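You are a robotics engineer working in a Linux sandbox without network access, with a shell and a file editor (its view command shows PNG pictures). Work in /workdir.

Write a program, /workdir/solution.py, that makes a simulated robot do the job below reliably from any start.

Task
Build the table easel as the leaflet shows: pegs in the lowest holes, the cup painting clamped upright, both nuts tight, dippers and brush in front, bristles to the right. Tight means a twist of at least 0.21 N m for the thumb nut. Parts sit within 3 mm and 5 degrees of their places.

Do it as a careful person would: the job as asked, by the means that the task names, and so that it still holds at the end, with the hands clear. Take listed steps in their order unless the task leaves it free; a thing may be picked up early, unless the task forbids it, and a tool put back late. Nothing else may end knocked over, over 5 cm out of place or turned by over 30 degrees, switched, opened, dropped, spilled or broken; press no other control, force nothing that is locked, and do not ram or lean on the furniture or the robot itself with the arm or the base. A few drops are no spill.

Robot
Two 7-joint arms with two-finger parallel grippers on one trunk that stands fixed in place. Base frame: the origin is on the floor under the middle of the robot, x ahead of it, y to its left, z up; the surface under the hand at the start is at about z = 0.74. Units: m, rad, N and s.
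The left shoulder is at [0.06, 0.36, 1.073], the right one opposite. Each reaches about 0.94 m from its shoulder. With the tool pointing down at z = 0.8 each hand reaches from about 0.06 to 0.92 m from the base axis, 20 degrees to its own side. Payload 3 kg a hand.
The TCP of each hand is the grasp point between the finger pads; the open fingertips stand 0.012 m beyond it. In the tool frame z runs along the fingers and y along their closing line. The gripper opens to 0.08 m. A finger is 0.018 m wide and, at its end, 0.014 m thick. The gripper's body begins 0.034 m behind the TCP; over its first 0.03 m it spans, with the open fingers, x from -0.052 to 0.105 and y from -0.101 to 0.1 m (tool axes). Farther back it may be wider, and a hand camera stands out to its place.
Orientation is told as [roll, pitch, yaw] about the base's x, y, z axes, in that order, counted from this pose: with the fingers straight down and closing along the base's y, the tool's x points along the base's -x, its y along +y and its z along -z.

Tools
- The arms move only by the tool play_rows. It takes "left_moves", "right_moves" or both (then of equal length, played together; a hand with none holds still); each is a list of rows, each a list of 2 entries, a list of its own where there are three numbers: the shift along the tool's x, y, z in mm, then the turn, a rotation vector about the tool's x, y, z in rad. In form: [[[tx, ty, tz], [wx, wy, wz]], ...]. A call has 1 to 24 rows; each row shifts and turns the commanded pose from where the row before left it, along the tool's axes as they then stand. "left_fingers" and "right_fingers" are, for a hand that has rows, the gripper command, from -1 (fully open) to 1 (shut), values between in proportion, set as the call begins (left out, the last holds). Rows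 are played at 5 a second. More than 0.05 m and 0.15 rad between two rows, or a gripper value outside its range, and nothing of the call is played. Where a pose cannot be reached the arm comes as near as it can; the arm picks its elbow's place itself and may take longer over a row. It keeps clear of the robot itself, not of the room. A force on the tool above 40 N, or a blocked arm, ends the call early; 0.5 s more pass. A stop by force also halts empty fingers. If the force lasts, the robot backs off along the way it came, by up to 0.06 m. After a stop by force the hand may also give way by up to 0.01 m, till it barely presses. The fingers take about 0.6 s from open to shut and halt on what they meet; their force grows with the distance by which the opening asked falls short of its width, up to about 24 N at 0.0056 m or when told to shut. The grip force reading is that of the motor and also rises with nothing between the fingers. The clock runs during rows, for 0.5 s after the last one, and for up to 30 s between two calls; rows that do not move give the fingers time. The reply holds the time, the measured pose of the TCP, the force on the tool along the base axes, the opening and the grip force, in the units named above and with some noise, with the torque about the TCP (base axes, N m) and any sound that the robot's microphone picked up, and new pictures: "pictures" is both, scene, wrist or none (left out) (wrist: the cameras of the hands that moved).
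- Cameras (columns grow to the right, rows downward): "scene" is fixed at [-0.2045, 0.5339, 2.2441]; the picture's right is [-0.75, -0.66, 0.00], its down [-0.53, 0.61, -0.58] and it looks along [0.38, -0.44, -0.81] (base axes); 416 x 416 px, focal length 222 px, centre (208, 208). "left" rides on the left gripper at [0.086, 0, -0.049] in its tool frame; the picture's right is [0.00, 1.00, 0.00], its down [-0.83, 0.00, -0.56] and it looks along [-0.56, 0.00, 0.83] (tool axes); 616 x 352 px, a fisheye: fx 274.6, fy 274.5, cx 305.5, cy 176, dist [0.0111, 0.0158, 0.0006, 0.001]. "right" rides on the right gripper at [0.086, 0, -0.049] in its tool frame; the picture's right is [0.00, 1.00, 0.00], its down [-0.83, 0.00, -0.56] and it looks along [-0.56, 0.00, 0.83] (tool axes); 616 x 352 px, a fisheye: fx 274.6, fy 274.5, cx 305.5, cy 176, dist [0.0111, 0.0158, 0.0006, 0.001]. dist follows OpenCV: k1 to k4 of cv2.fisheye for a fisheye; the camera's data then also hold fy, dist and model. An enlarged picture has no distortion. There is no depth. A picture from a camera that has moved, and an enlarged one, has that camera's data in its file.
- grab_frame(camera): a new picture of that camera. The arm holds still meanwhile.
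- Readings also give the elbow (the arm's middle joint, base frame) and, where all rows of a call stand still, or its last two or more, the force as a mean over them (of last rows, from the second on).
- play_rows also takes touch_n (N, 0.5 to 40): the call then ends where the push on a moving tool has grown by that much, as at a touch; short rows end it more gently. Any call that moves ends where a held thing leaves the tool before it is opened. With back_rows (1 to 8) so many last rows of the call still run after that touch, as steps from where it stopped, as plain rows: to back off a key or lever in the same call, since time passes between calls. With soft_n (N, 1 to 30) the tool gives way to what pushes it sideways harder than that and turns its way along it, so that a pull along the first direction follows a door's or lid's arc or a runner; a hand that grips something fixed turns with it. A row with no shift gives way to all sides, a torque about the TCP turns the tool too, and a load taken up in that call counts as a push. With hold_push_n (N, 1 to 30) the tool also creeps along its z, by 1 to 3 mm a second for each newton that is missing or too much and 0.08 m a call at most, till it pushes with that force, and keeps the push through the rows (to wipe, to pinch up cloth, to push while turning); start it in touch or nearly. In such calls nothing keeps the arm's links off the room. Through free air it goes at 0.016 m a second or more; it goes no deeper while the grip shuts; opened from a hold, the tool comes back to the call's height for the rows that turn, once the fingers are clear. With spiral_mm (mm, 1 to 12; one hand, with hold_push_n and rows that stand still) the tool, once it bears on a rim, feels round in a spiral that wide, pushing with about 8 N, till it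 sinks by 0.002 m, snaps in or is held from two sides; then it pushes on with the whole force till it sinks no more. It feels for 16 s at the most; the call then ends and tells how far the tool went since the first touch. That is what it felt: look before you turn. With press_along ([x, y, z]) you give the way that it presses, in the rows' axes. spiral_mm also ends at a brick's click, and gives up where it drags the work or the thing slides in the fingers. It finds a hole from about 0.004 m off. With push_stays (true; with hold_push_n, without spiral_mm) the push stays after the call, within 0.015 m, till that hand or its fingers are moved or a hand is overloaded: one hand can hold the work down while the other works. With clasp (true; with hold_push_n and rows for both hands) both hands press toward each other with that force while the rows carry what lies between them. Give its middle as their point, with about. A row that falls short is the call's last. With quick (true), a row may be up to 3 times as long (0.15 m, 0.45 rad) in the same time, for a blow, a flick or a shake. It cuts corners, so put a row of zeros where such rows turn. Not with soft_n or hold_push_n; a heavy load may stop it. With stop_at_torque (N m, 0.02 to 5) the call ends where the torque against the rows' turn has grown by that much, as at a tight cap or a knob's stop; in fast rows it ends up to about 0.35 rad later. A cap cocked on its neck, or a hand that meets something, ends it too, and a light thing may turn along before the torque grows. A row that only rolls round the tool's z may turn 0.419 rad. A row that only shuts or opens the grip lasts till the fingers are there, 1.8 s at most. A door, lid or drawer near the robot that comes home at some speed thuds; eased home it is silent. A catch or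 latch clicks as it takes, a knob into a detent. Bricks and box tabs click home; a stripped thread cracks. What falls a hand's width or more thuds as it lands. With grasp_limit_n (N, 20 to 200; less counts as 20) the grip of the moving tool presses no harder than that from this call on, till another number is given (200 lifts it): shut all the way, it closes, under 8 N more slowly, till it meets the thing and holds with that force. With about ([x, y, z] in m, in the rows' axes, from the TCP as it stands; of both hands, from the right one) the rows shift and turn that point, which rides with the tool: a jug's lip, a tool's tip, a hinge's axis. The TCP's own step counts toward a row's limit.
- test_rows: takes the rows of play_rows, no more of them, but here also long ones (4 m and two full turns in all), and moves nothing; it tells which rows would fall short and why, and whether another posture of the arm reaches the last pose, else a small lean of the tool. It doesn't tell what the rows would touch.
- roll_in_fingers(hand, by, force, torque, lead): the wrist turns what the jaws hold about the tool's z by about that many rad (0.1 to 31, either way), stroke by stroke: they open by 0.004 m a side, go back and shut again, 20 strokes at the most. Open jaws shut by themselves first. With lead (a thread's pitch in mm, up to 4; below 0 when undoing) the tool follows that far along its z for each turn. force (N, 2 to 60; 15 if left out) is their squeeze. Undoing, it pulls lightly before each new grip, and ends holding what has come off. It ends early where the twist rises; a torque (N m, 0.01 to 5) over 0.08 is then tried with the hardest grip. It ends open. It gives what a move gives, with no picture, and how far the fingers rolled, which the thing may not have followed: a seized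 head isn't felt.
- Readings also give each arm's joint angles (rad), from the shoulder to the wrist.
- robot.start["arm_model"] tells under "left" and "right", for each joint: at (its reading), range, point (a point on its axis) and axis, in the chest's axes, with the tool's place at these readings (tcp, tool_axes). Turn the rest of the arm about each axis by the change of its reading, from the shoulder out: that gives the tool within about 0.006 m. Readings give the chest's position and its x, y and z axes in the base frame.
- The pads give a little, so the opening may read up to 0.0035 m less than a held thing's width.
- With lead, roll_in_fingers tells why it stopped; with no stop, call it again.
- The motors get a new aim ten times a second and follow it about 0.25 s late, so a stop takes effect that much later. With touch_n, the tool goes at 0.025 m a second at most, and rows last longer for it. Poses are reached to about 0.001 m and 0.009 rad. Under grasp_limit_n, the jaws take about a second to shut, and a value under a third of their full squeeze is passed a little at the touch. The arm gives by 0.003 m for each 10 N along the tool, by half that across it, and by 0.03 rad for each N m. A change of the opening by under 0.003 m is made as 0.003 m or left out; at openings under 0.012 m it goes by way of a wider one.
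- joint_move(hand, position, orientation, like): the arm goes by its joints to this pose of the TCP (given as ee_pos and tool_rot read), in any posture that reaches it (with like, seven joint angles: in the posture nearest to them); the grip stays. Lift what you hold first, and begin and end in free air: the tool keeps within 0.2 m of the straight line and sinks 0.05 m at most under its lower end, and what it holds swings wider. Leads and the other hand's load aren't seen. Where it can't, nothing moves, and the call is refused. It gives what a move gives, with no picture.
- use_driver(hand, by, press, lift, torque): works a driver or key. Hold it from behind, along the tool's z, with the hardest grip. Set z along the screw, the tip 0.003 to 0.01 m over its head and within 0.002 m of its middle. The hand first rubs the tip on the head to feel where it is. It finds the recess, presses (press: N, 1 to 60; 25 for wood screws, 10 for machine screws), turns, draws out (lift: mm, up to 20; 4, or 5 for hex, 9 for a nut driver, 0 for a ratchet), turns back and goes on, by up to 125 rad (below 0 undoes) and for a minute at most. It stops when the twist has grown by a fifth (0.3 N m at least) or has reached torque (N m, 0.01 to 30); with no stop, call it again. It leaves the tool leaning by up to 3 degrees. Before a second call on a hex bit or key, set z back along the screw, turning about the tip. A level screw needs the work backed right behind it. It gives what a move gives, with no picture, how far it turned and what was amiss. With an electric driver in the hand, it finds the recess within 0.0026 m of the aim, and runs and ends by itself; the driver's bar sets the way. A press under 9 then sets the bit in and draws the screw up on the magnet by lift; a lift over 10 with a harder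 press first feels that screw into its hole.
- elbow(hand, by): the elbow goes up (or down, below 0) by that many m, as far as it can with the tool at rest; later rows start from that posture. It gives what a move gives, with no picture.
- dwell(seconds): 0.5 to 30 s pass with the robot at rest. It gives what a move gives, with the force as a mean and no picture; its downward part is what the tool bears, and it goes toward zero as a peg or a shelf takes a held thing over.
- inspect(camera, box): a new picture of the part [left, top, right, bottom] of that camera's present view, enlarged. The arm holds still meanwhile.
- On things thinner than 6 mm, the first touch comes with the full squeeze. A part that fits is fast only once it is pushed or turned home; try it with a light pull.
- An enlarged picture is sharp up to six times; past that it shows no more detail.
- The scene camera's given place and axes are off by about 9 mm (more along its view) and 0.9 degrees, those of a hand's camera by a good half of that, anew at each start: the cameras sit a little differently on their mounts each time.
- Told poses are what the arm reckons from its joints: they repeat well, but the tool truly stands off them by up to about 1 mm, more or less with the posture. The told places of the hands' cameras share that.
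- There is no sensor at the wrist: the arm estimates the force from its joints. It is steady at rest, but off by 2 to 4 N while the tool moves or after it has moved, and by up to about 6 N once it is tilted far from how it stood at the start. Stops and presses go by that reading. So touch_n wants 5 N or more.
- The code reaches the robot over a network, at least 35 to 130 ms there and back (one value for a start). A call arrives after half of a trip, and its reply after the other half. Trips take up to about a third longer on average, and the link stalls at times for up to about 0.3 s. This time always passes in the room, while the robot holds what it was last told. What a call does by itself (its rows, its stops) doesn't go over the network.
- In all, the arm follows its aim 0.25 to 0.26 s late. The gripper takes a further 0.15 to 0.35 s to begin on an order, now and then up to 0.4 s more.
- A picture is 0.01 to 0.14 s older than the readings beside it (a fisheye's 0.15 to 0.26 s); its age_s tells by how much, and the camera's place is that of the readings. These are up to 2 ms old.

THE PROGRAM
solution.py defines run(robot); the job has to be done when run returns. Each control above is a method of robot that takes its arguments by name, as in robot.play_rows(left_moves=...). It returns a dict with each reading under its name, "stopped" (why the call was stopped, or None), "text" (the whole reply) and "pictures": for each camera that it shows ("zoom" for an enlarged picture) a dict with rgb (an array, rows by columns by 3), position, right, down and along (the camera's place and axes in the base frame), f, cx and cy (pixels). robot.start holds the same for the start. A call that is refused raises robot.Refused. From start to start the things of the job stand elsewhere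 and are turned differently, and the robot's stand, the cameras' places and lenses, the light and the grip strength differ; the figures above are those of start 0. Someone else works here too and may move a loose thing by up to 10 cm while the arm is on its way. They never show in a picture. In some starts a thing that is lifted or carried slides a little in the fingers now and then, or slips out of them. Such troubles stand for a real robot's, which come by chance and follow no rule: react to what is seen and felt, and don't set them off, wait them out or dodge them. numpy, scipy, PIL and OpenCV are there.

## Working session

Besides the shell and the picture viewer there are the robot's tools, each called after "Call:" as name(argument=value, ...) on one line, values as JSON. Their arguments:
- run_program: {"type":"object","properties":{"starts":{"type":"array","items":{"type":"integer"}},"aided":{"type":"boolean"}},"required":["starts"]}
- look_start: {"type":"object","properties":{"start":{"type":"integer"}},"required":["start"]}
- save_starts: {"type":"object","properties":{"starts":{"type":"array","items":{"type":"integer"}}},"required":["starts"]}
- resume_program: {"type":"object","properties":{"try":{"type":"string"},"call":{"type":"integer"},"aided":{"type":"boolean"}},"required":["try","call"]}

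Start 0 reads:
time_s: 0.0
left_ee_pos: [0.4813, 0.3006, 1.0941]
left_tool_rot: [0.002, 0.0, -0.002]
left_contact_force: [0.0, 0.0, 0.0]
left_ft_torque: [0.0, 0.0, 0.0]
left_width: 0.08
left_grasp_force: 0.0
left_joint angles: [0.056, -0.391, 0.077, 2.417, 0.031, 1.114, 0.112]
left_elbow: [0.0148, 0.356, 1.3959]
right_ee_pos: [0.5786, -0.1688, 1.0917]
right_tool_rot: [0.0, 0.0, 0.0]
right_contact_force: [0.0, 0.0, 0.0]
right_ft_torque: [0.0, 0.0, 0.0]
right_width: 0.08
right_grasp_force: 0.1
right_joint angles: [0.284, 0.0, 0.07, 2.014, 0.0, 1.127, 0.354]
right_elbow: [0.1369, -0.331, 1.389]
chest position: [0.0, -0.0001, 1.073]
chest axes: [[1.0, -0.0004, 0.0], [0.0004, 1.0, 0.0], [0.0, 0.0, 1.0]]
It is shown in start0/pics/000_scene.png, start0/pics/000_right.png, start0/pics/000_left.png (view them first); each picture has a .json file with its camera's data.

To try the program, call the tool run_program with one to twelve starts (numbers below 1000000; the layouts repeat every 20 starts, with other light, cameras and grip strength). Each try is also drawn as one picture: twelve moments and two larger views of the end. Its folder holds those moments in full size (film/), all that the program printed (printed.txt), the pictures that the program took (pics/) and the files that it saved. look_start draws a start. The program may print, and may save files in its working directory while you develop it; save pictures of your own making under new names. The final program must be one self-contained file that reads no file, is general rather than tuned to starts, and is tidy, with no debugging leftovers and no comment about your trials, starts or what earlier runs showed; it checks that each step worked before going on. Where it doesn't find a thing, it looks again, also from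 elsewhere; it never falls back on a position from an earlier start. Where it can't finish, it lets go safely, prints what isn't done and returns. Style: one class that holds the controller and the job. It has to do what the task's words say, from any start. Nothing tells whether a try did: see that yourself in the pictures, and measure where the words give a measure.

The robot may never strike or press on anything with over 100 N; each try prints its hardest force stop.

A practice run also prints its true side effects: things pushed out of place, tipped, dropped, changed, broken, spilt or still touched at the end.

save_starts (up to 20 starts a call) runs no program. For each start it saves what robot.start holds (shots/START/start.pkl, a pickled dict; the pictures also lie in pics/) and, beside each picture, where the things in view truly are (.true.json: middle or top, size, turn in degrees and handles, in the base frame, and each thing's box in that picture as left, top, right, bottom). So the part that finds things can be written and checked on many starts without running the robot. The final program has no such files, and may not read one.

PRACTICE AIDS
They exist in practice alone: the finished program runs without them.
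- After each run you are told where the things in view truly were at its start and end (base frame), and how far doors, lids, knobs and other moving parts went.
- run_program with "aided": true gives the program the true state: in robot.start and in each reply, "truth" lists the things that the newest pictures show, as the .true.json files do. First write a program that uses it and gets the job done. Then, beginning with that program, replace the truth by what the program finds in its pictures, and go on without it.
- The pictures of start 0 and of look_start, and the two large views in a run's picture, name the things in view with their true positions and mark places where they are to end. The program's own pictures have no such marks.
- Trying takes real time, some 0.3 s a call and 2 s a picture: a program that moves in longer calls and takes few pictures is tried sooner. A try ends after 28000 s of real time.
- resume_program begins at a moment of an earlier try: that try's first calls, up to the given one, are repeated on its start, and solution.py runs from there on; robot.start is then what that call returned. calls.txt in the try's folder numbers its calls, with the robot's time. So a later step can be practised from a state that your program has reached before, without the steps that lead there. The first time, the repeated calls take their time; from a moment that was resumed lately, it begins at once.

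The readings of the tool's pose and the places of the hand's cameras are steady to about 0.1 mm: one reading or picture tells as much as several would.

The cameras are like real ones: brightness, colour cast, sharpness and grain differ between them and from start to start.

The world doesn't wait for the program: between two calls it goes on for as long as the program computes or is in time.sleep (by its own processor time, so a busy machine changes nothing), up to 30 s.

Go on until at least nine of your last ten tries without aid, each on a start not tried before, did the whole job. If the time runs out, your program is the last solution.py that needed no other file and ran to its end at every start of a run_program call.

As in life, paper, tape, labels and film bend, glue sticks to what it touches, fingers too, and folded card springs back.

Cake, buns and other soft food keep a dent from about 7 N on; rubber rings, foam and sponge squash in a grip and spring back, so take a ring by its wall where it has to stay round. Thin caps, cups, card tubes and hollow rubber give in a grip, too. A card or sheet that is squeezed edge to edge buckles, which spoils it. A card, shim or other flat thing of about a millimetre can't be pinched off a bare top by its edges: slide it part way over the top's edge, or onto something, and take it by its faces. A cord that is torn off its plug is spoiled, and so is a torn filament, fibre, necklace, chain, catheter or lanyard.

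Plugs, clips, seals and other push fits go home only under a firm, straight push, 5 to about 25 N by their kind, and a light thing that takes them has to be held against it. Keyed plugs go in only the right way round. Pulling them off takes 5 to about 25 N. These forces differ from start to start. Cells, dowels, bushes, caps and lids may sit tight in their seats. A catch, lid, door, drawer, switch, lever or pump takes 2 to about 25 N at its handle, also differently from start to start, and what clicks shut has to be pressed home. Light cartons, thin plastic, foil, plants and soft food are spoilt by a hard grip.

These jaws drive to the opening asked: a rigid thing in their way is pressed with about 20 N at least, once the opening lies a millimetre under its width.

```bash
cd /workdir; ls -laR . | head -50; cat start0/pics/*.json; nproc; free -g; python3 -c "import numpy, scipy, cv2, PIL; print(numpy.__version__, scipy.__version__, cv2.__version__, PIL.__version__)"
```

```text
.:
total 16
drwxr-xr-x  4 agent agent 4096 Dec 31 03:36 .
drwxr-xr-x 22 root  root  4096 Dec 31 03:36 ..
drwxr-xr-x  2 agent agent 4096 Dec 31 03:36 pics
drwxr-xr-x  3 agent agent 4096 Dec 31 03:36 start0

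./pics:
total 8
drwxr-xr-x 2 agent agent 4096 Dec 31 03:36 .
drwxr-xr-x 4 agent agent 4096 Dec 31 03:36 ..

./start0:
total 12
drwxr-xr-x 3 agent agent 4096 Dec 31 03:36 .
drwxr-xr-x 4 agent agent 4096 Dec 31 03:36 ..
drwxr-xr-x 2 agent agent 4096 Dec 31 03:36 pics

./start0/pics:
total 920
drwxr-xr-x 2 agent agent   4096 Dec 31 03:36 .
drwxr-xr-x 3 agent agent   4096 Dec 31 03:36 ..
-rw-r--r-- 1 agent agent    268 Jan  1  1970 000_left.json
-rw-r--r-- 1 agent agent 300426 Jan  1  1970 000_left.png
-rw-r--r-- 1 agent agent    271 Jan  1  1970 000_right.json
-rw-r--r-- 1 agent agent 366131 Jan  1  1970 000_right.png
-rw-r--r-- 1 agent agent    199 Jan  1  1970 000_scene.json
-rw-r--r-- 1 agent agent 249543 Jan  1  1970 000_scene.png
{"position": [0.3949, 0.3008, 1.143], "right": [0.0012, 1.0, 0.0026], "down": [0.8272, -0.0025, 0.5618], "along": [0.5618, 0.0015, -0.8272], "f": 274.6, "cx": 305.5, "cy": 176.0, "fy": 274.5, "dist": [0.0111, 0.0158, 0.0006, 0.001], "model": "fisheye", "age_s": 0.231}{"position": [0.4926, -0.1677, 1.1413], "right": [-0.0002, 1.0, 0.0017], "down": [0.8276, -0.0008, 0.5613], "along": [0.5613, 0.0015, -0.8276], "f": 274.6, "cx": 305.5, "cy": 176.0, "fy": 274.5, "dist": [0.0111, 0.0158, 0.0006, 0.001], "model": "fisheye", "age_s": 0.211}{"position": [-0.2045, 0.5339, 2.2441], "right": [-0.754, -0.6568, 0.0], "down": [-0.5335, 0.6124, -0.5834], "along": [0.3832, -0.4399, -0.8122], "f": 222.0, "cx": 208.0, "cy": 208.0, "age_s": 0.029}2
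               total        used        free      shared  buff/cache   available
Mem:               3           0           3           0           0           3
Swap:              0           0           0
2.3.5 1.16.1 4.12.0 12.3.0
```

View /workdir/start0/pics/000_scene.png

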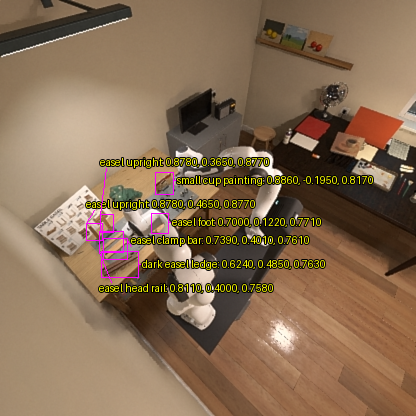

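View /workdir/start0/pics/000_right.png

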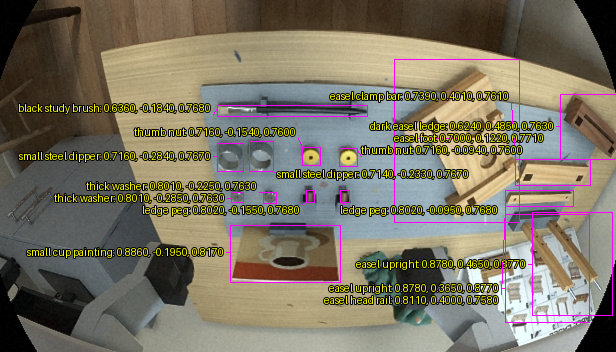

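View /workdir/start0/pics/000_left.png

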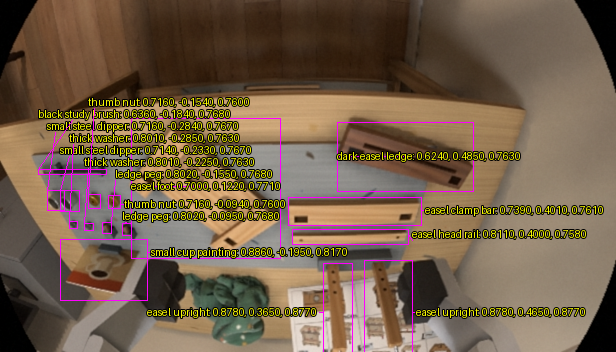

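Call:
save_starts(starts=[0,1,2,3,4,5,6,7,8,9,10,11,12,13,14,15,16,17,18,19])

```text
shots/0: start.pkl, pics/000_scene.true.json, pics/000_right.true.json, pics/000_left.true.json
shots/1: start.pkl, pics/000_scene.true.json, pics/000_right.true.json, pics/000_left.true.json
shots/2: start.pkl, pics/000_scene.true.json, pics/000_right.true.json, pics/000_left.true.json
shots/3: start.pkl, pics/000_scene.true.json, pics/000_right.true.json, pics/000_left.true.json
shots/4: start.pkl, pics/000_scene.true.json, pics/000_right.true.json, pics/000_left.true.json
shots/5: start.pkl, pics/000_scene.true.json, pics/000_right.true.json, pics/000_left.true.json
shots/6: start.pkl, pics/000_scene.true.json, pics/000_right.true.json, pics/000_left.true.json
shots/7: start.pkl, pics/000_scene.true.json, pics/000_right.true.json, pics/000_left.true.json
shots/8: start.pkl, pics/000_scene.true.json, pics/000_right.true.json, pics/000_left.true.json
shots/9: start.pkl, pics/000_scene.true.json, pics/000_right.true.json, pics/000_left.true.json
shots/10: start.pkl, pics/000_scene.true.json, pics/000_right.true.json, pics/000_left.true.json
shots/11: start.pkl, pics/000_scene.true.json, pics/000_right.true.json, pics/000_left.true.json
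shots/12: start.pkl, pics/000_scene.true.json, pics/000_right.true.json, pics/000_left.true.json
shots/13: start.pkl, pics/000_scene.true.json, pics/000_right.true.json, pics/000_left.true.json
shots/14: start.pkl, pics/000_scene.true.json, pics/000_right.true.json, pics/000_left.true.json
shots/15: start.pkl, pics/000_scene.true.json, pics/000_right.true.json, pics/000_left.true.json
shots/16: start.pkl, pics/000_scene.true.json, pics/000_right.true.json, pics/000_left.true.json
shots/17: start.pkl, pics/000_scene.true.json, pics/000_right.true.json, pics/000_left.true.json
shots/18: start.pkl, pics/000_scene.true.json, pics/000_right.true.json, pics/000_left.true.json
shots/19: start.pkl, pics/000_scene.true.json, pics/000_right.true.json, pics/000_left.true.json
```

Call:
look_start(start=1)

```text
time_s: 0.0
left_ee_pos: [0.5589, 0.2491, 1.0281]
left_tool_rot: [0.0, -0.002, 0.0]
left_contact_force: [0.0, 0.0, 0.0]
left_ft_torque: [0.0, 0.0, 0.0]
left_width: 0.08
left_grasp_force: 0.1
left_joint angles: [0.091, -0.059, 0.127, 2.257, 0.009, 0.942, 0.211]
left_elbow: [0.1221, 0.344, 1.3932]
right_ee_pos: [0.4581, -0.2567, 1.0901]
right_tool_rot: [0.0, 0.002, 0.0]
right_contact_force: [0.0, 0.0, 0.0]
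right_ft_torque: [0.0, 0.0, 0.0]
right_width: 0.08
right_grasp_force: 0.0
right_joint angles: [0.113, -0.435, 0.129, 2.463, 0.059, 1.112, 0.202]
right_elbow: [0.0002, -0.3559, 1.3941]
chest position: [-0.0001, -0.0002, 1.0733]
chest axes: [[1.0, 0.0, 0.0], [0.0, 1.0, 0.0], [0.0, 0.0, 1.0]]
pictures: runs/002_start1/pics/000_scene.png, runs/002_start1/pics/000_right.png, runs/002_start1/pics/000_left.png
```

```bash
cd /workdir; python3 -c "
import json
for c in ['scene','right','left']:
    d=json.load(open(f'shots/0/pics/000_{c}.true.json'))
    print(c)
    if isinstance(d,list):
        for e in d: print('  ',e)
    else: print(d)
"; python3 -c "
import pickle
d=pickle.load(open('shots/0/start.pkl','rb'))
for k,v in d.items():
    if k=='pictures':
        for c,p in v.items(): print(c,{a:(b.shape if hasattr(b,'shape') and b.ndim==3 else b) for a,b in p.items()})
    else: print(k,repr(v))
"; ls runs runs/*
```

```text
scene
{'time_s': 0.0, 'things': [{'name': 'easel foot', 'centre': [0.7, 0.122, 0.771], 'size': [0.24, 0.16, 0.039], 'yaw': -139.0, 'tilt': 0, 'foot_top_z': [0.752, 0.791], 'box': [151, 213, 168, 233]}, {'name': 'easel upright', 'centre': [0.878, 0.465, 0.877], 'size': [0.024, 0.016, 0.243], 'yaw': -90.0, 'tilt': 0, 'foot_top_z': [0.756, 0.999], 'box': [86, 223, 102, 240]}, {'name': 'ledge peg', 'centre': [0.802, -0.095, 0.768], 'size': [0.014, 0.014, 0.038], 'yaw': -90.0, 'tilt': 93, 'foot_top_z': [0.76, 0.775]}, {'name': 'thick washer', 'centre': [0.801, -0.225, 0.763], 'size': [0.022, 0.022, 0.003], 'yaw': -90.0, 'tilt': 0, 'foot_top_z': [0.762, 0.765]}, {'name': 'small steel dipper', 'centre': [0.714, -0.233, 0.767], 'size': [0.036, 0.036, 0.03], 'yaw': -11.0, 'tilt': 0, 'foot_top_z': [0.752, 0.782]}, {'name': 'easel upright', 'centre': [0.878, 0.365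, 0.877], 'size': [0.024, 0.016, 0.243], 'yaw': -90.0, 'tilt': 0, 'foot_top_z': [0.756, 0.999], 'box': [100, 214, 113, 232]}, {'name': 'ledge peg', 'centre': [0.802, -0.155, 0.768], 'size': [0.014, 0.014, 0.038], 'yaw': -90.0, 'tilt': 93, 'foot_top_z': [0.76, 0.775]}, {'name': 'thick washer', 'centre': [0.801, -0.285, 0.763], 'size': [0.022, 0.022, 0.003], 'yaw': -90.0, 'tilt': 0, 'foot_top_z': [0.762, 0.765]}, {'name': 'small steel dipper', 'centre': [0.716, -0.284, 0.767], 'size': [0.036, 0.036, 0.03], 'yaw': -90.0, 'tilt': 0, 'foot_top_z': [0.752, 0.782]}, {'name': 'dark easel ledge', 'centre': [0.624, 0.485, 0.763], 'size': [0.244, 0.054, 0.022], 'yaw': -106.0, 'tilt': 0, 'foot_top_z': [0.752, 0.774], 'box': [101, 251, 138, 277]}, {'name': 'small cup painting', 'centre': [0.886, -0.195, 0.817], 'size': [0.18, 0.004, 0.13], 'yaw': -90.0, 'tilt': 0, 'foot_top_z': [0.752, 0.882], 'box': [155, 172, 173, 194]}, {'name': 'easel clamp bar', 'centre': [0.739, 0.401, 0.761], 'size': [0.244, 0.049, 0.018], 'yaw': -90.0, 'tilt': 0, 'foot_top_z': [0.752, 0.77], 'box': [103, 238, 127, 259]}, {'name': 'easel head rail', 'centre': [0.811, 0.4, 0.758], 'size': [0.236, 0.024, 0.012], 'yaw': -90.0, 'tilt': 0, 'foot_top_z': [0.752, 0.764], 'box': [99, 231, 123, 252]}, {'name': 'black study brush', 'centre': [0.636, -0.184, 0.768], 'size': [0.22, 0.011, 0.009], 'yaw': -90.0, 'tilt': 0, 'foot_top_z': [0.764, 0.773]}, {'name': 'thumb nut', 'centre': [0.716, -0.094, 0.76], 'size': [0.028, 0.028, 0.016], 'yaw': -90.0, 'tilt': 0, 'foot_top_z': [0.752, 0.768]}, {'name': 'thumb nut', 'centre': [0.716, -0.154, 0.76], 'size': [0.028, 0.028, 0.016], 'yaw': -90.0, 'tilt': 0, 'foot_top_z': [0.752, 0.768]}]}
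right
{'time_s': 0.0, 'things': [{'name': 'easel foot', 'centre': [0.7, 0.122, 0.771], 'size': [0.24, 0.16, 0.039], 'yaw': -139.0, 'tilt': 0, 'foot_top_z': [0.752, 0.791], 'box': [394, 59, 519, 222]}, {'name': 'easel upright', 'centre': [0.878, 0.465, 0.877], 'size': [0.024, 0.016, 0.243], 'yaw': -90.0, 'tilt': 0, 'foot_top_z': [0.756, 0.999], 'box': [532, 212, 612, 315]}, {'name': 'ledge peg', 'centre': [0.802, -0.095, 0.768], 'size': [0.014, 0.014, 0.038], 'yaw': -90.0, 'tilt': 93, 'foot_top_z': [0.76, 0.775], 'box': [340, 190, 349, 202]}, {'name': 'thick washer', 'centre': [0.801, -0.225, 0.763], 'size': [0.022, 0.022, 0.003], 'yaw': -90.0, 'tilt': 0, 'foot_top_z': [0.762, 0.765], 'box': [263, 192, 276, 203]}, {'name': 'small steel dipper', 'centre': [0.714, -0.233, 0.767], 'size': [0.036, 0.036, 0.03], 'yaw': -11.0, 'tilt': 0, 'foot_top_z': [0.752, 0.782], 'box': [249, 141, 273, 171]}, {'name': 'easel upright', 'centre': [0.878, 0.365, 0.877], 'size': [0.024, 0.016, 0.243], 'yaw': -90.0, 'tilt': 0, 'foot_top_z': [0.756, 0.999], 'box': [505, 214, 589, 322]}, {'name': 'ledge peg', 'centre': [0.802, -0.155, 0.768], 'size': [0.014, 0.014, 0.038], 'yaw': -90.0, 'tilt': 93, 'foot_top_z': [0.76, 0.775], 'box': [306, 190, 314, 202]}, {'name': 'thick washer', 'centre': [0.801, -0.285, 0.763], 'size': [0.022, 0.022, 0.003], 'yaw': -90.0, 'tilt': 0, 'foot_top_z': [0.762, 0.765], 'box': [231, 192, 243, 202]}, {'name': 'small steel dipper', 'centre': [0.716, -0.284, 0.767], 'size': [0.036, 0.036, 0.03], 'yaw': -90.0, 'tilt': 0, 'foot_top_z': [0.752, 0.782], 'box': [217, 143, 243, 171]}, {'name': 'dark easel ledge', 'centre': [0.624, 0.485, 0.763], 'size': [0.244, 0.054, 0.022], 'yaw': -106.0, 'tilt': 0, 'foot_top_z': [0.752, 0.774], 'box': [560, 94, 622, 159]}, {'name': 'small cup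 painting', 'centre': [0.886, -0.195, 0.817], 'size': [0.18, 0.004, 0.13], 'yaw': -90.0, 'tilt': 0, 'foot_top_z': [0.752, 0.882], 'box': [230, 225, 340, 282]}, {'name': 'easel clamp bar', 'centre': [0.739, 0.401, 0.761], 'size': [0.244, 0.049, 0.018], 'yaw': -90.0, 'tilt': 0, 'foot_top_z': [0.752, 0.77], 'box': [515, 159, 590, 185]}, {'name': 'easel head rail', 'centre': [0.811, 0.4, 0.758], 'size': [0.236, 0.024, 0.012], 'yaw': -90.0, 'tilt': 0, 'foot_top_z': [0.752, 0.764], 'box': [505, 190, 573, 206]}, {'name': 'black study brush', 'centre': [0.636, -0.184, 0.768], 'size': [0.22, 0.011, 0.009], 'yaw': -90.0, 'tilt': 0, 'foot_top_z': [0.764, 0.773], 'box': [217, 105, 367, 116]}, {'name': 'thumb nut', 'centre': [0.716, -0.094, 0.76], 'size': [0.028, 0.028, 0.016], 'yaw': -90.0, 'tilt': 0, 'foot_top_z': [0.752, 0.768], 'box': [339, 148, 357, 166]}, {'name': 'thumb nut', 'centre': [0.716, -0.154, 0.76], 'size': [0.028, 0.028, 0.016], 'yaw': -90.0, 'tilt': 0, 'foot_top_z': [0.752, 0.768], 'box': [302, 147, 320, 165]}]}
left
{'time_s': 0.0, 'things': [{'name': 'easel foot', 'centre': [0.7, 0.122, 0.771], 'size': [0.24, 0.16, 0.039], 'yaw': -139.0, 'tilt': 0, 'foot_top_z': [0.752, 0.791], 'box': [131, 118, 280, 258]}, {'name': 'easel upright', 'centre': [0.878, 0.465, 0.877], 'size': [0.024, 0.016, 0.243], 'yaw': -90.0, 'tilt': 0, 'foot_top_z': [0.756, 0.999], 'box': [364, 260, 412, 365]}, {'name': 'ledge peg', 'centre': [0.802, -0.095, 0.768], 'size': [0.014, 0.014, 0.038], 'yaw': -90.0, 'tilt': 93, 'foot_top_z': [0.76, 0.775], 'box': [122, 223, 131, 235]}, {'name': 'thick washer', 'centre': [0.801, -0.225, 0.763], 'size': [0.022, 0.022, 0.003], 'yaw': -90.0, 'tilt': 0, 'foot_top_z': [0.762, 0.765], 'box': [84, 223, 93, 230]}, {'name': 'small steel dipper', 'centre': [0.714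, -0.233, 0.767], 'size': [0.036, 0.036, 0.03], 'yaw': -11.0, 'tilt': 0, 'foot_top_z': [0.752, 0.782], 'box': [60, 190, 79, 211]}, {'name': 'easel upright', 'centre': [0.878, 0.365, 0.877], 'size': [0.024, 0.016, 0.243], 'yaw': -90.0, 'tilt': 0, 'foot_top_z': [0.756, 0.999], 'box': [323, 263, 352, 367]}, {'name': 'ledge peg', 'centre': [0.802, -0.155, 0.768], 'size': [0.014, 0.014, 0.038], 'yaw': -90.0, 'tilt': 93, 'foot_top_z': [0.76, 0.775], 'box': [102, 222, 111, 233]}, {'name': 'thick washer', 'centre': [0.801, -0.285, 0.763], 'size': [0.022, 0.022, 0.003], 'yaw': -90.0, 'tilt': 0, 'foot_top_z': [0.762, 0.765], 'box': [69, 221, 77, 228]}, {'name': 'small steel dipper', 'centre': [0.716, -0.284, 0.767], 'size': [0.036, 0.036, 0.03], 'yaw': -90.0, 'tilt': 0, 'foot_top_z': [0.752, 0.782], 'box': [47, 190, 64, 210]}, {'name': 'dark easel ledge', 'centre': [0.624, 0.485, 0.763], 'size': [0.244, 0.054, 0.022], 'yaw': -106.0, 'tilt': 0, 'foot_top_z': [0.752, 0.774], 'box': [337, 122, 473, 191]}, {'name': 'small cup painting', 'centre': [0.886, -0.195, 0.817], 'size': [0.18, 0.004, 0.13], 'yaw': -90.0, 'tilt': 0, 'foot_top_z': [0.752, 0.882], 'box': [60, 239, 147, 300]}, {'name': 'easel clamp bar', 'centre': [0.739, 0.401, 0.761], 'size': [0.244, 0.049, 0.018], 'yaw': -90.0, 'tilt': 0, 'foot_top_z': [0.752, 0.77], 'box': [288, 197, 421, 225]}, {'name': 'easel head rail', 'centre': [0.811, 0.4, 0.758], 'size': [0.236, 0.024, 0.012], 'yaw': -90.0, 'tilt': 0, 'foot_top_z': [0.752, 0.764], 'box': [292, 229, 408, 244]}, {'name': 'black study brush', 'centre': [0.636, -0.184, 0.768], 'size': [0.22, 0.011, 0.009], 'yaw': -90.0, 'tilt': 0, 'foot_top_z': [0.764, 0.773], 'box': [38, 169, 106, 174]}, {'name': 'thumb nut', 'centre': [0.716, -0.094, 0.76], 'size': [0.028, 0.028, 0.016],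 'yaw': -90.0, 'tilt': 0, 'foot_top_z': [0.752, 0.768], 'box': [108, 195, 120, 208]}, {'name': 'thumb nut', 'centre': [0.716, -0.154, 0.76], 'size': [0.028, 0.028, 0.016], 'yaw': -90.0, 'tilt': 0, 'foot_top_z': [0.752, 0.768], 'box': [88, 194, 100, 208]}]}
stopped None
text 'time_s: 0.0\nleft_ee_pos: [0.4813, 0.3006, 1.0941]\nleft_tool_rot: [0.002, 0.0, -0.002]\nleft_contact_force: [0.0, 0.0, 0.0]\nleft_ft_torque: [0.0, 0.0, 0.0]\nleft_width: 0.08\nleft_grasp_force: 0.0\nleft_joint angles: [0.056, -0.391, 0.077, 2.417, 0.031, 1.114, 0.112]\nleft_elbow: [0.0148, 0.356, 1.3959]\nright_ee_pos: [0.5786, -0.1688, 1.0917]\nright_tool_rot: [0.0, 0.0, 0.0]\nright_contact_force: [0.0, 0.0, 0.0]\nright_ft_torque: [0.0, 0.0, 0.0]\nright_width: 0.08\nright_grasp_force: 0.1\nright_joint angles: [0.284, 0.0, 0.07, 2.014, 0.0, 1.127, 0.354]\nright_elbow: [0.1369, -0.331, 1.389]\nchest position: [0.0, -0.0001, 1.073]\nchest axes: [[1.0, -0.0004, 0.0], [0.0004, 1.0, 0.0], [0.0, 0.0, 1.0]]'
time_s 0.0
left_ee_pos [0.4813, 0.3006, 1.0941]
left_tool_rot [0.002, 0.0, -0.002]
left_contact_force [0.0, 0.0, 0.0]
left_ft_torque [0.0, 0.0, 0.0]
left_width 0.08
left_grasp_force 0.0
left_joint angles [0.056, -0.391, 0.077, 2.417, 0.031, 1.114, 0.112]
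left_elbow [0.0148, 0.356, 1.3959]
right_ee_pos [0.5786, -0.1688, 1.0917]
right_tool_rot [0.0, 0.0, 0.0]
right_contact_force [0.0, 0.0, 0.0]
right_ft_torque [0.0, 0.0, 0.0]
right_width 0.08
right_grasp_force 0.1
right_joint angles [0.284, 0.0, 0.07, 2.014, 0.0, 1.127, 0.354]
right_elbow [0.1369, -0.331, 1.389]
chest position [0.0, -0.0001, 1.073]
chest axes [[1.0, -0.0004, 0.0], [0.0004, 1.0, 0.0], [0.0, 0.0, 1.0]]
scene {'position': array([-0.2045,  0.5339,  2.2441]), 'right': array([-0.754 , -0.6568,  0.    ]), 'down': array([-0.5335,  0.6124, -0.5834]), 'along': array([ 0.3832, -0.4399, -0.8122]), 'f': 222.0, 'cx': 208.0, 'cy': 208.0, 'age_s': 0.029, 'rgb': (416, 416, 3)}
right {'position': array([ 0.4926, -0.1677,  1.1413]), 'right': array([-2.0e-04,  1.0e+00,  1.7e-03]), 'down': array([ 8.276e-01, -8.000e-04,  5.613e-01]), 'along': array([ 0.5613,  0.0015, -0.8276]), 'f': 274.6, 'cx': 305.5, 'cy': 176.0, 'fy': 274.5, 'dist': array([0.0111, 0.0158, 0.0006, 0.001 ]), 'model': 'fisheye', 'age_s': 0.211, 'rgb': (352, 616, 3)}
left {'position': array([0.3949, 0.3008, 1.143 ]), 'right': array([0.0012, 1.    , 0.0026]), 'down': array([ 0.8272, -0.0025,  0.5618]), 'along': array([ 0.5618,  0.0015, -0.8272]), 'f': 274.6, 'cx': 305.5, 'cy': 176.0, 'fy': 274.5, 'dist': array([0.0111, 0.0158, 0.0006, 0.001 ]), 'model': 'fisheye', 'age_s': 0.231, 'rgb': (352, 616, 3)}
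arm_model {'left': {'at': [0.05655, -0.39113, 0.07662, 2.41815, 0.03142, 1.11317, 0.1124], 'range': [[-2.86234, 2.86234], [-1.72788, 1.72788], [-2.86234, 2.86234], [0.10472, 3.03687], [-2.86234, 2.86234], [-0.57596, 3.12414], [-3.64774, 2.07694]], 'point': [[0.06, 0.36, 0.0], [0.06, 0.36, 0.0], [-0.0603, 0.3668, 0.2921], [0.0153, 0.3562, 0.3235], [0.3935, 0.3106, 0.228], [0.3935, 0.3106, 0.228], [0.481, 0.3007, 0.1211]], 'axis': [[0.0, 0.0, -1.0], [0.0565, 0.9984, 0.0], [0.3806, -0.0215, -0.9245], [0.127, 0.9915, 0.0292], [-0.8917, 0.1012, 0.4412], [0.1133, 0.9936, 0.001], [-0.0007, -0.001, 1.0]], 'slides': [False, False, False, False, False, False, False], 'tcp': [0.4811, 0.3008, 0.0211], 'tool_axes': [[-1.0, 0.0012, -0.0007], [0.0012, 1.0, 0.001], [0.0007, 0.001, -1.0]]}, 'right': {'at': [0.28397, 0.00052, 0.06999, 2.01394, -0.00017, 1.12713, 0.35378], 'range': [[-2.86234, 2.86234], [-1.72788, 1.72788], [-2.86234, 2.86234], [0.10472, 3.03687], [-2.86234, 2.86234], [-0.57596, 3.12414], [-3.64774, 2.07694]], 'point': [[0.06, -0.36, 0.0], [0.06, -0.36, 0.0], [0.0602, -0.3599, 0.316], [0.1376, -0.3314, 0.316], [0.4961, -0.1989, 0.2256], [0.4961, -0.1989, 0.2256], [0.5786, -0.1684, 0.1186]], 'axis': [[0.0, 0.0, 1.0], [-0.2802, 0.9599, 0.0], [0.0005, 0.0002, 1.0], [-0.3466, 0.938, 0.0], [0.8472, 0.3131, -0.4292], [-0.3466, 0.938, -0.0001], [0.0, -0.0001, -1.0]], 'slides': [False, False, False, False, False, False, False], 'tcp': [0.5786, -0.1684, 0.0186], 'tool_axes': [[-1.0, -0.0003, 0.0], [-0.0003, 1.0, -0.0001], [0.0, -0.0001, -1.0]]}}
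runs:
002_start1

runs/002_start1:
pics
```

View /workdir/shots/0/pics/000_left.png

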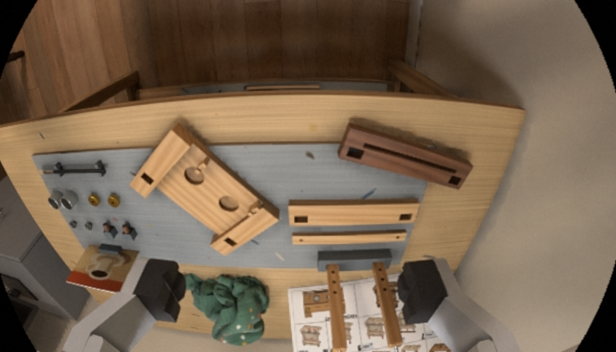

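View /workdir/shots/0/pics/000_right.png

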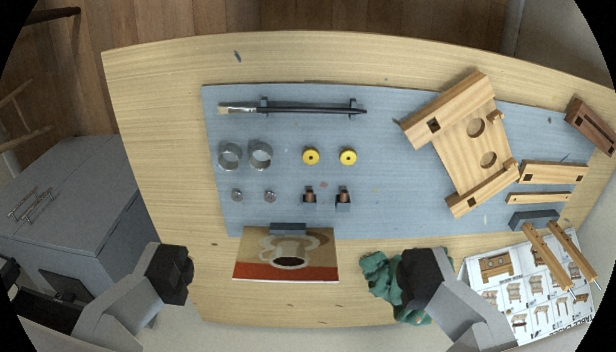

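```bash
cd /workdir; cat > /tmp/mont.py <<'E'
import cv2,numpy as np,sys
for k in range(0,20,5):
    rows=[]
    for s in range(k,k+5):
        a=[cv2.imread(f'shots/{s}/pics/000_{c}.png') for c in ('right','left')]
        r=np.hstack(a); r=cv2.rotate(r,cv2.ROTATE_180)
        cv2.putText(r,str(s),(5,25),0,1,(0,255,255),2)
        rows.append(r)
    cv2.imwrite(f'/tmp/m{k}.png',np.vstack(rows))
E
python3 /tmp/mont.py; python3 -c "
import json
for s in range(20):
    d={}
    for c in ['scene','right','left']:
        for t in json.load(open(f'shots/{s}/pics/000_{c}.true.json'))['things']:
            d[(t['name'],tuple(t['centre']))]=t
    print('---',s)
    for k in sorted(d): t=d[k]; print('   ',t['name'],t['centre'],t['size'] if s<3 else '',t['yaw'],t['tilt'])
" > /tmp/all.txt; head -120 /tmp/all.txt
```

```text
--- 0
    black study brush [0.636, -0.184, 0.768] [0.22, 0.011, 0.009] -90.0 0
    dark easel ledge [0.624, 0.485, 0.763] [0.244, 0.054, 0.022] -106.0 0
    easel clamp bar [0.739, 0.401, 0.761] [0.244, 0.049, 0.018] -90.0 0
    easel foot [0.7, 0.122, 0.771] [0.24, 0.16, 0.039] -139.0 0
    easel head rail [0.811, 0.4, 0.758] [0.236, 0.024, 0.012] -90.0 0
    easel upright [0.878, 0.365, 0.877] [0.024, 0.016, 0.243] -90.0 0
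    easel upright [0.878, 0.465, 0.877] [0.024, 0.016, 0.243] -90.0 0
    ledge peg [0.802, -0.155, 0.768] [0.014, 0.014, 0.038] -90.0 93
    ledge peg [0.802, -0.095, 0.768] [0.014, 0.014, 0.038] -90.0 93
    small cup painting [0.886, -0.195, 0.817] [0.18, 0.004, 0.13] -90.0 0
    small steel dipper [0.714, -0.233, 0.767] [0.036, 0.036, 0.03] -11.0 0
    small steel dipper [0.716, -0.284, 0.767] [0.036, 0.036, 0.03] -90.0 0
    thick washer [0.801, -0.285, 0.763] [0.022, 0.022, 0.003] -90.0 0
    thick washer [0.801, -0.225, 0.763] [0.022, 0.022, 0.003] -90.0 0
    thumb nut [0.716, -0.154, 0.76] [0.028, 0.028, 0.016] -90.0 0
    thumb nut [0.716, -0.094, 0.76] [0.028, 0.028, 0.016] -90.0 0
--- 1
    black study brush [0.615, -0.291, 0.768] [0.22, 0.011, 0.009] -95.0 0
    dark easel ledge [0.638, 0.301, 0.763] [0.244, 0.054, 0.022] 94.0 0
    easel clamp bar [0.754, 0.33, 0.761] [0.244, 0.049, 0.018] 75.0 0
    easel foot [0.748, -0.045, 0.771] [0.24, 0.16, 0.039] 25.0 0
    easel head rail [0.837, 0.278, 0.758] [0.236, 0.024, 0.012] -95.0 0
    easel upright [0.901, 0.237, 0.877] [0.024, 0.016, 0.243] -95.0 0
    easel upright [0.91, 0.337, 0.877] [0.024, 0.016, 0.243] -95.0 0
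    ledge peg [0.783, -0.275, 0.768] [0.014, 0.014, 0.038] -95.0 93
    ledge peg [0.788, -0.215, 0.768] [0.014, 0.014, 0.038] -95.0 93
    small cup painting [0.864, -0.322, 0.817] [0.18, 0.004, 0.13] -95.0 0
    small steel dipper [0.687, -0.397, 0.767] [0.036, 0.036, 0.03] -95.0 0
    small steel dipper [0.692, -0.337, 0.767] [0.036, 0.036, 0.03] -95.0 0
    thick washer [0.771, -0.404, 0.763] [0.022, 0.022, 0.003] -95.0 0
    thick washer [0.776, -0.344, 0.763] [0.022, 0.022, 0.003] -95.0 0
    thumb nut [0.698, -0.267, 0.76] [0.028, 0.028, 0.016] -95.0 0
    thumb nut [0.703, -0.208, 0.76] [0.028, 0.028, 0.016] -95.0 0
--- 2
    black study brush [0.646, -0.346, 0.768] [0.22, 0.011, 0.009] -90.0 0
    dark easel ledge [0.594, 0.204, 0.761] [0.244, 0.054, 0.022] -72.0 9
    easel clamp bar [0.746, 0.24, 0.761] [0.244, 0.049, 0.018] -90.0 0
    easel foot [0.795, -0.076, 0.771] [0.24, 0.16, 0.039] 82.0 0
    easel head rail [0.817, 0.24, 0.758] [0.236, 0.024, 0.012] -90.0 0
    easel upright [0.884, 0.305, 0.877] [0.024, 0.016, 0.243] -90.0 0
    easel upright [0.885, 0.205, 0.877] [0.024, 0.016, 0.243] -90.0 0
    ledge peg [0.812, -0.315, 0.768] [0.014, 0.014, 0.038] -90.0 93
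    ledge peg [0.812, -0.255, 0.768] [0.014, 0.014, 0.038] -90.0 93
    small cup painting [0.896, -0.355, 0.817] [0.18, 0.004, 0.13] -90.0 0
    small steel dipper [0.727, -0.446, 0.767] [0.036, 0.036, 0.03] -90.0 0
    small steel dipper [0.737, -0.365, 0.767] [0.036, 0.036, 0.03] 15.0 0
    thick washer [0.811, -0.385, 0.763] [0.022, 0.022, 0.003] -90.0 0
    thick washer [0.812, -0.445, 0.763] [0.022, 0.022, 0.003] -90.0 0
    thumb nut [0.726, -0.316, 0.76] [0.028, 0.028, 0.016] -90.0 0
    thumb nut [0.735, -0.272, 0.76] [0.028, 0.028, 0.016] -169.0 0
--- 3
    black study brush [0.642, -0.28, 0.768]  -91.0 0
    dark easel ledge [0.599, 0.353, 0.76]  -87.0 15
    easel clamp bar [0.745, 0.331, 0.761]  85.0 0
    easel foot [0.693, -0.003, 0.771]  88.0 0
    easel head rail [0.821, 0.303, 0.758]  -91.0 0
    easel upright [0.887, 0.267, 0.877]  -91.0 0
    easel upright [0.889, 0.367, 0.877]  -91.0 0
    ledge peg [0.807, -0.252, 0.768]  -91.0 93
    ledge peg [0.808, -0.192, 0.768]  -91.0 93
    small cup painting [0.891, -0.293, 0.817]  -91.0 0
    small steel dipper [0.721, -0.381, 0.767]  -91.0 0
    small steel dipper [0.721, -0.321, 0.767]  -91.0 0
    thick washer [0.806, -0.382, 0.763]  -91.0 0
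    thick washer [0.806, -0.322, 0.763]  -91.0 0
    thumb nut [0.706, -0.18, 0.76]  99.0 0
    thumb nut [0.708, -0.258, 0.76]  -137.0 0
--- 4
    black study brush [0.619, -0.24, 0.768]  -92.0 0
    dark easel ledge [0.592, 0.395, 0.759]  88.0 19
    easel clamp bar [0.745, 0.381, 0.761]  90.0 0
    easel foot [0.674, 0.066, 0.771]  -121.0 0
    easel head rail [0.811, 0.339, 0.758]  -92.0 0
    easel upright [0.877, 0.302, 0.877]  -92.0 0
    easel upright [0.88, 0.402, 0.877]  -92.0 0
    ledge peg [0.785, -0.216, 0.768]  -92.0 93
    ledge peg [0.787, -0.156, 0.768]  -92.0 93
    small cup painting [0.868, -0.258, 0.817]  -92.0 0
    small steel dipper [0.695, -0.343, 0.767]  -92.0 0
    small steel dipper [0.697, -0.283, 0.767]  -92.0 0
    thick washer [0.78, -0.346, 0.763]  -92.0 0
    thick washer [0.782, -0.286, 0.763]  -92.0 0
    thumb nut [0.7, -0.213, 0.76]  -92.0 0
    thumb nut [0.702, -0.153, 0.76]  -92.0 0
--- 5
    black study brush [0.636, -0.18, 0.768]  -88.0 0
    dark easel ledge [0.621, 0.45, 0.763]  98.0 0
    easel clamp bar [0.713, 0.408, 0.761]  -88.0 0
    easel foot [0.683, 0.085, 0.771]  94.0 0
    easel head rail [0.793, 0.498, 0.758]  -77.0 0
    easel upright [0.849, 0.479, 0.877]  -88.0 0
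    easel upright [0.853, 0.379, 0.877]  -88.0 0
    ledge peg [0.798, -0.084, 0.768]  -88.0 93
    ledge peg [0.8, -0.144, 0.768]  -88.0 93
    small cup painting [0.886, -0.18, 0.817]  -88.0 0
    small steel dipper [0.719, -0.199, 0.767]  2.0 0
    small steel dipper [0.72, -0.277, 0.767]  -88.0 0
    thick washer [0.802, -0.214, 0.763]  -88.0 0
    thick washer [0.805, -0.273, 0.763]  -88.0 0
    thumb nut [0.712, -0.087, 0.76]  -88.0 0
    thumb nut [0.715, -0.147, 0.76]  -88.0 0
--- 6
    black study brush [0.615, -0.307, 0.768]  -93.0 0
    dark easel ledge [0.604, 0.324, 0.76]  -90.0 15
    easel clamp bar [0.751, 0.271, 0.761]  -93.0 0
    easel foot [0.735, -0.037, 0.771]  130.0 0
    easel head rail [0.823, 0.266, 0.758]  -93.0 0
    easel upright [0.888, 0.227, 0.877]  -93.0 0
    easel upright [0.894, 0.327, 0.877]  -93.0 0
    ledge peg [0.782, -0.287, 0.768]  -93.0 93
    ledge peg [0.785, -0.227, 0.768]  -93.0 93
    small cup painting [0.864, -0.332, 0.817]  -93.0 0
    small steel dipper [0.674, -0.415, 0.767]  -159.0 0
    small steel dipper [0.692, -0.352, 0.767]  -93.0 0
    thick washer [0.773, -0.417, 0.763]  -93.0 0
    thick washer [0.777, -0.357, 0.763]  -93.0 0
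    thumb nut [0.696, -0.282, 0.76]  -93.0 0
    thumb nut [0.7, -0.222, 0.76]  -93.0 0
--- 7
```

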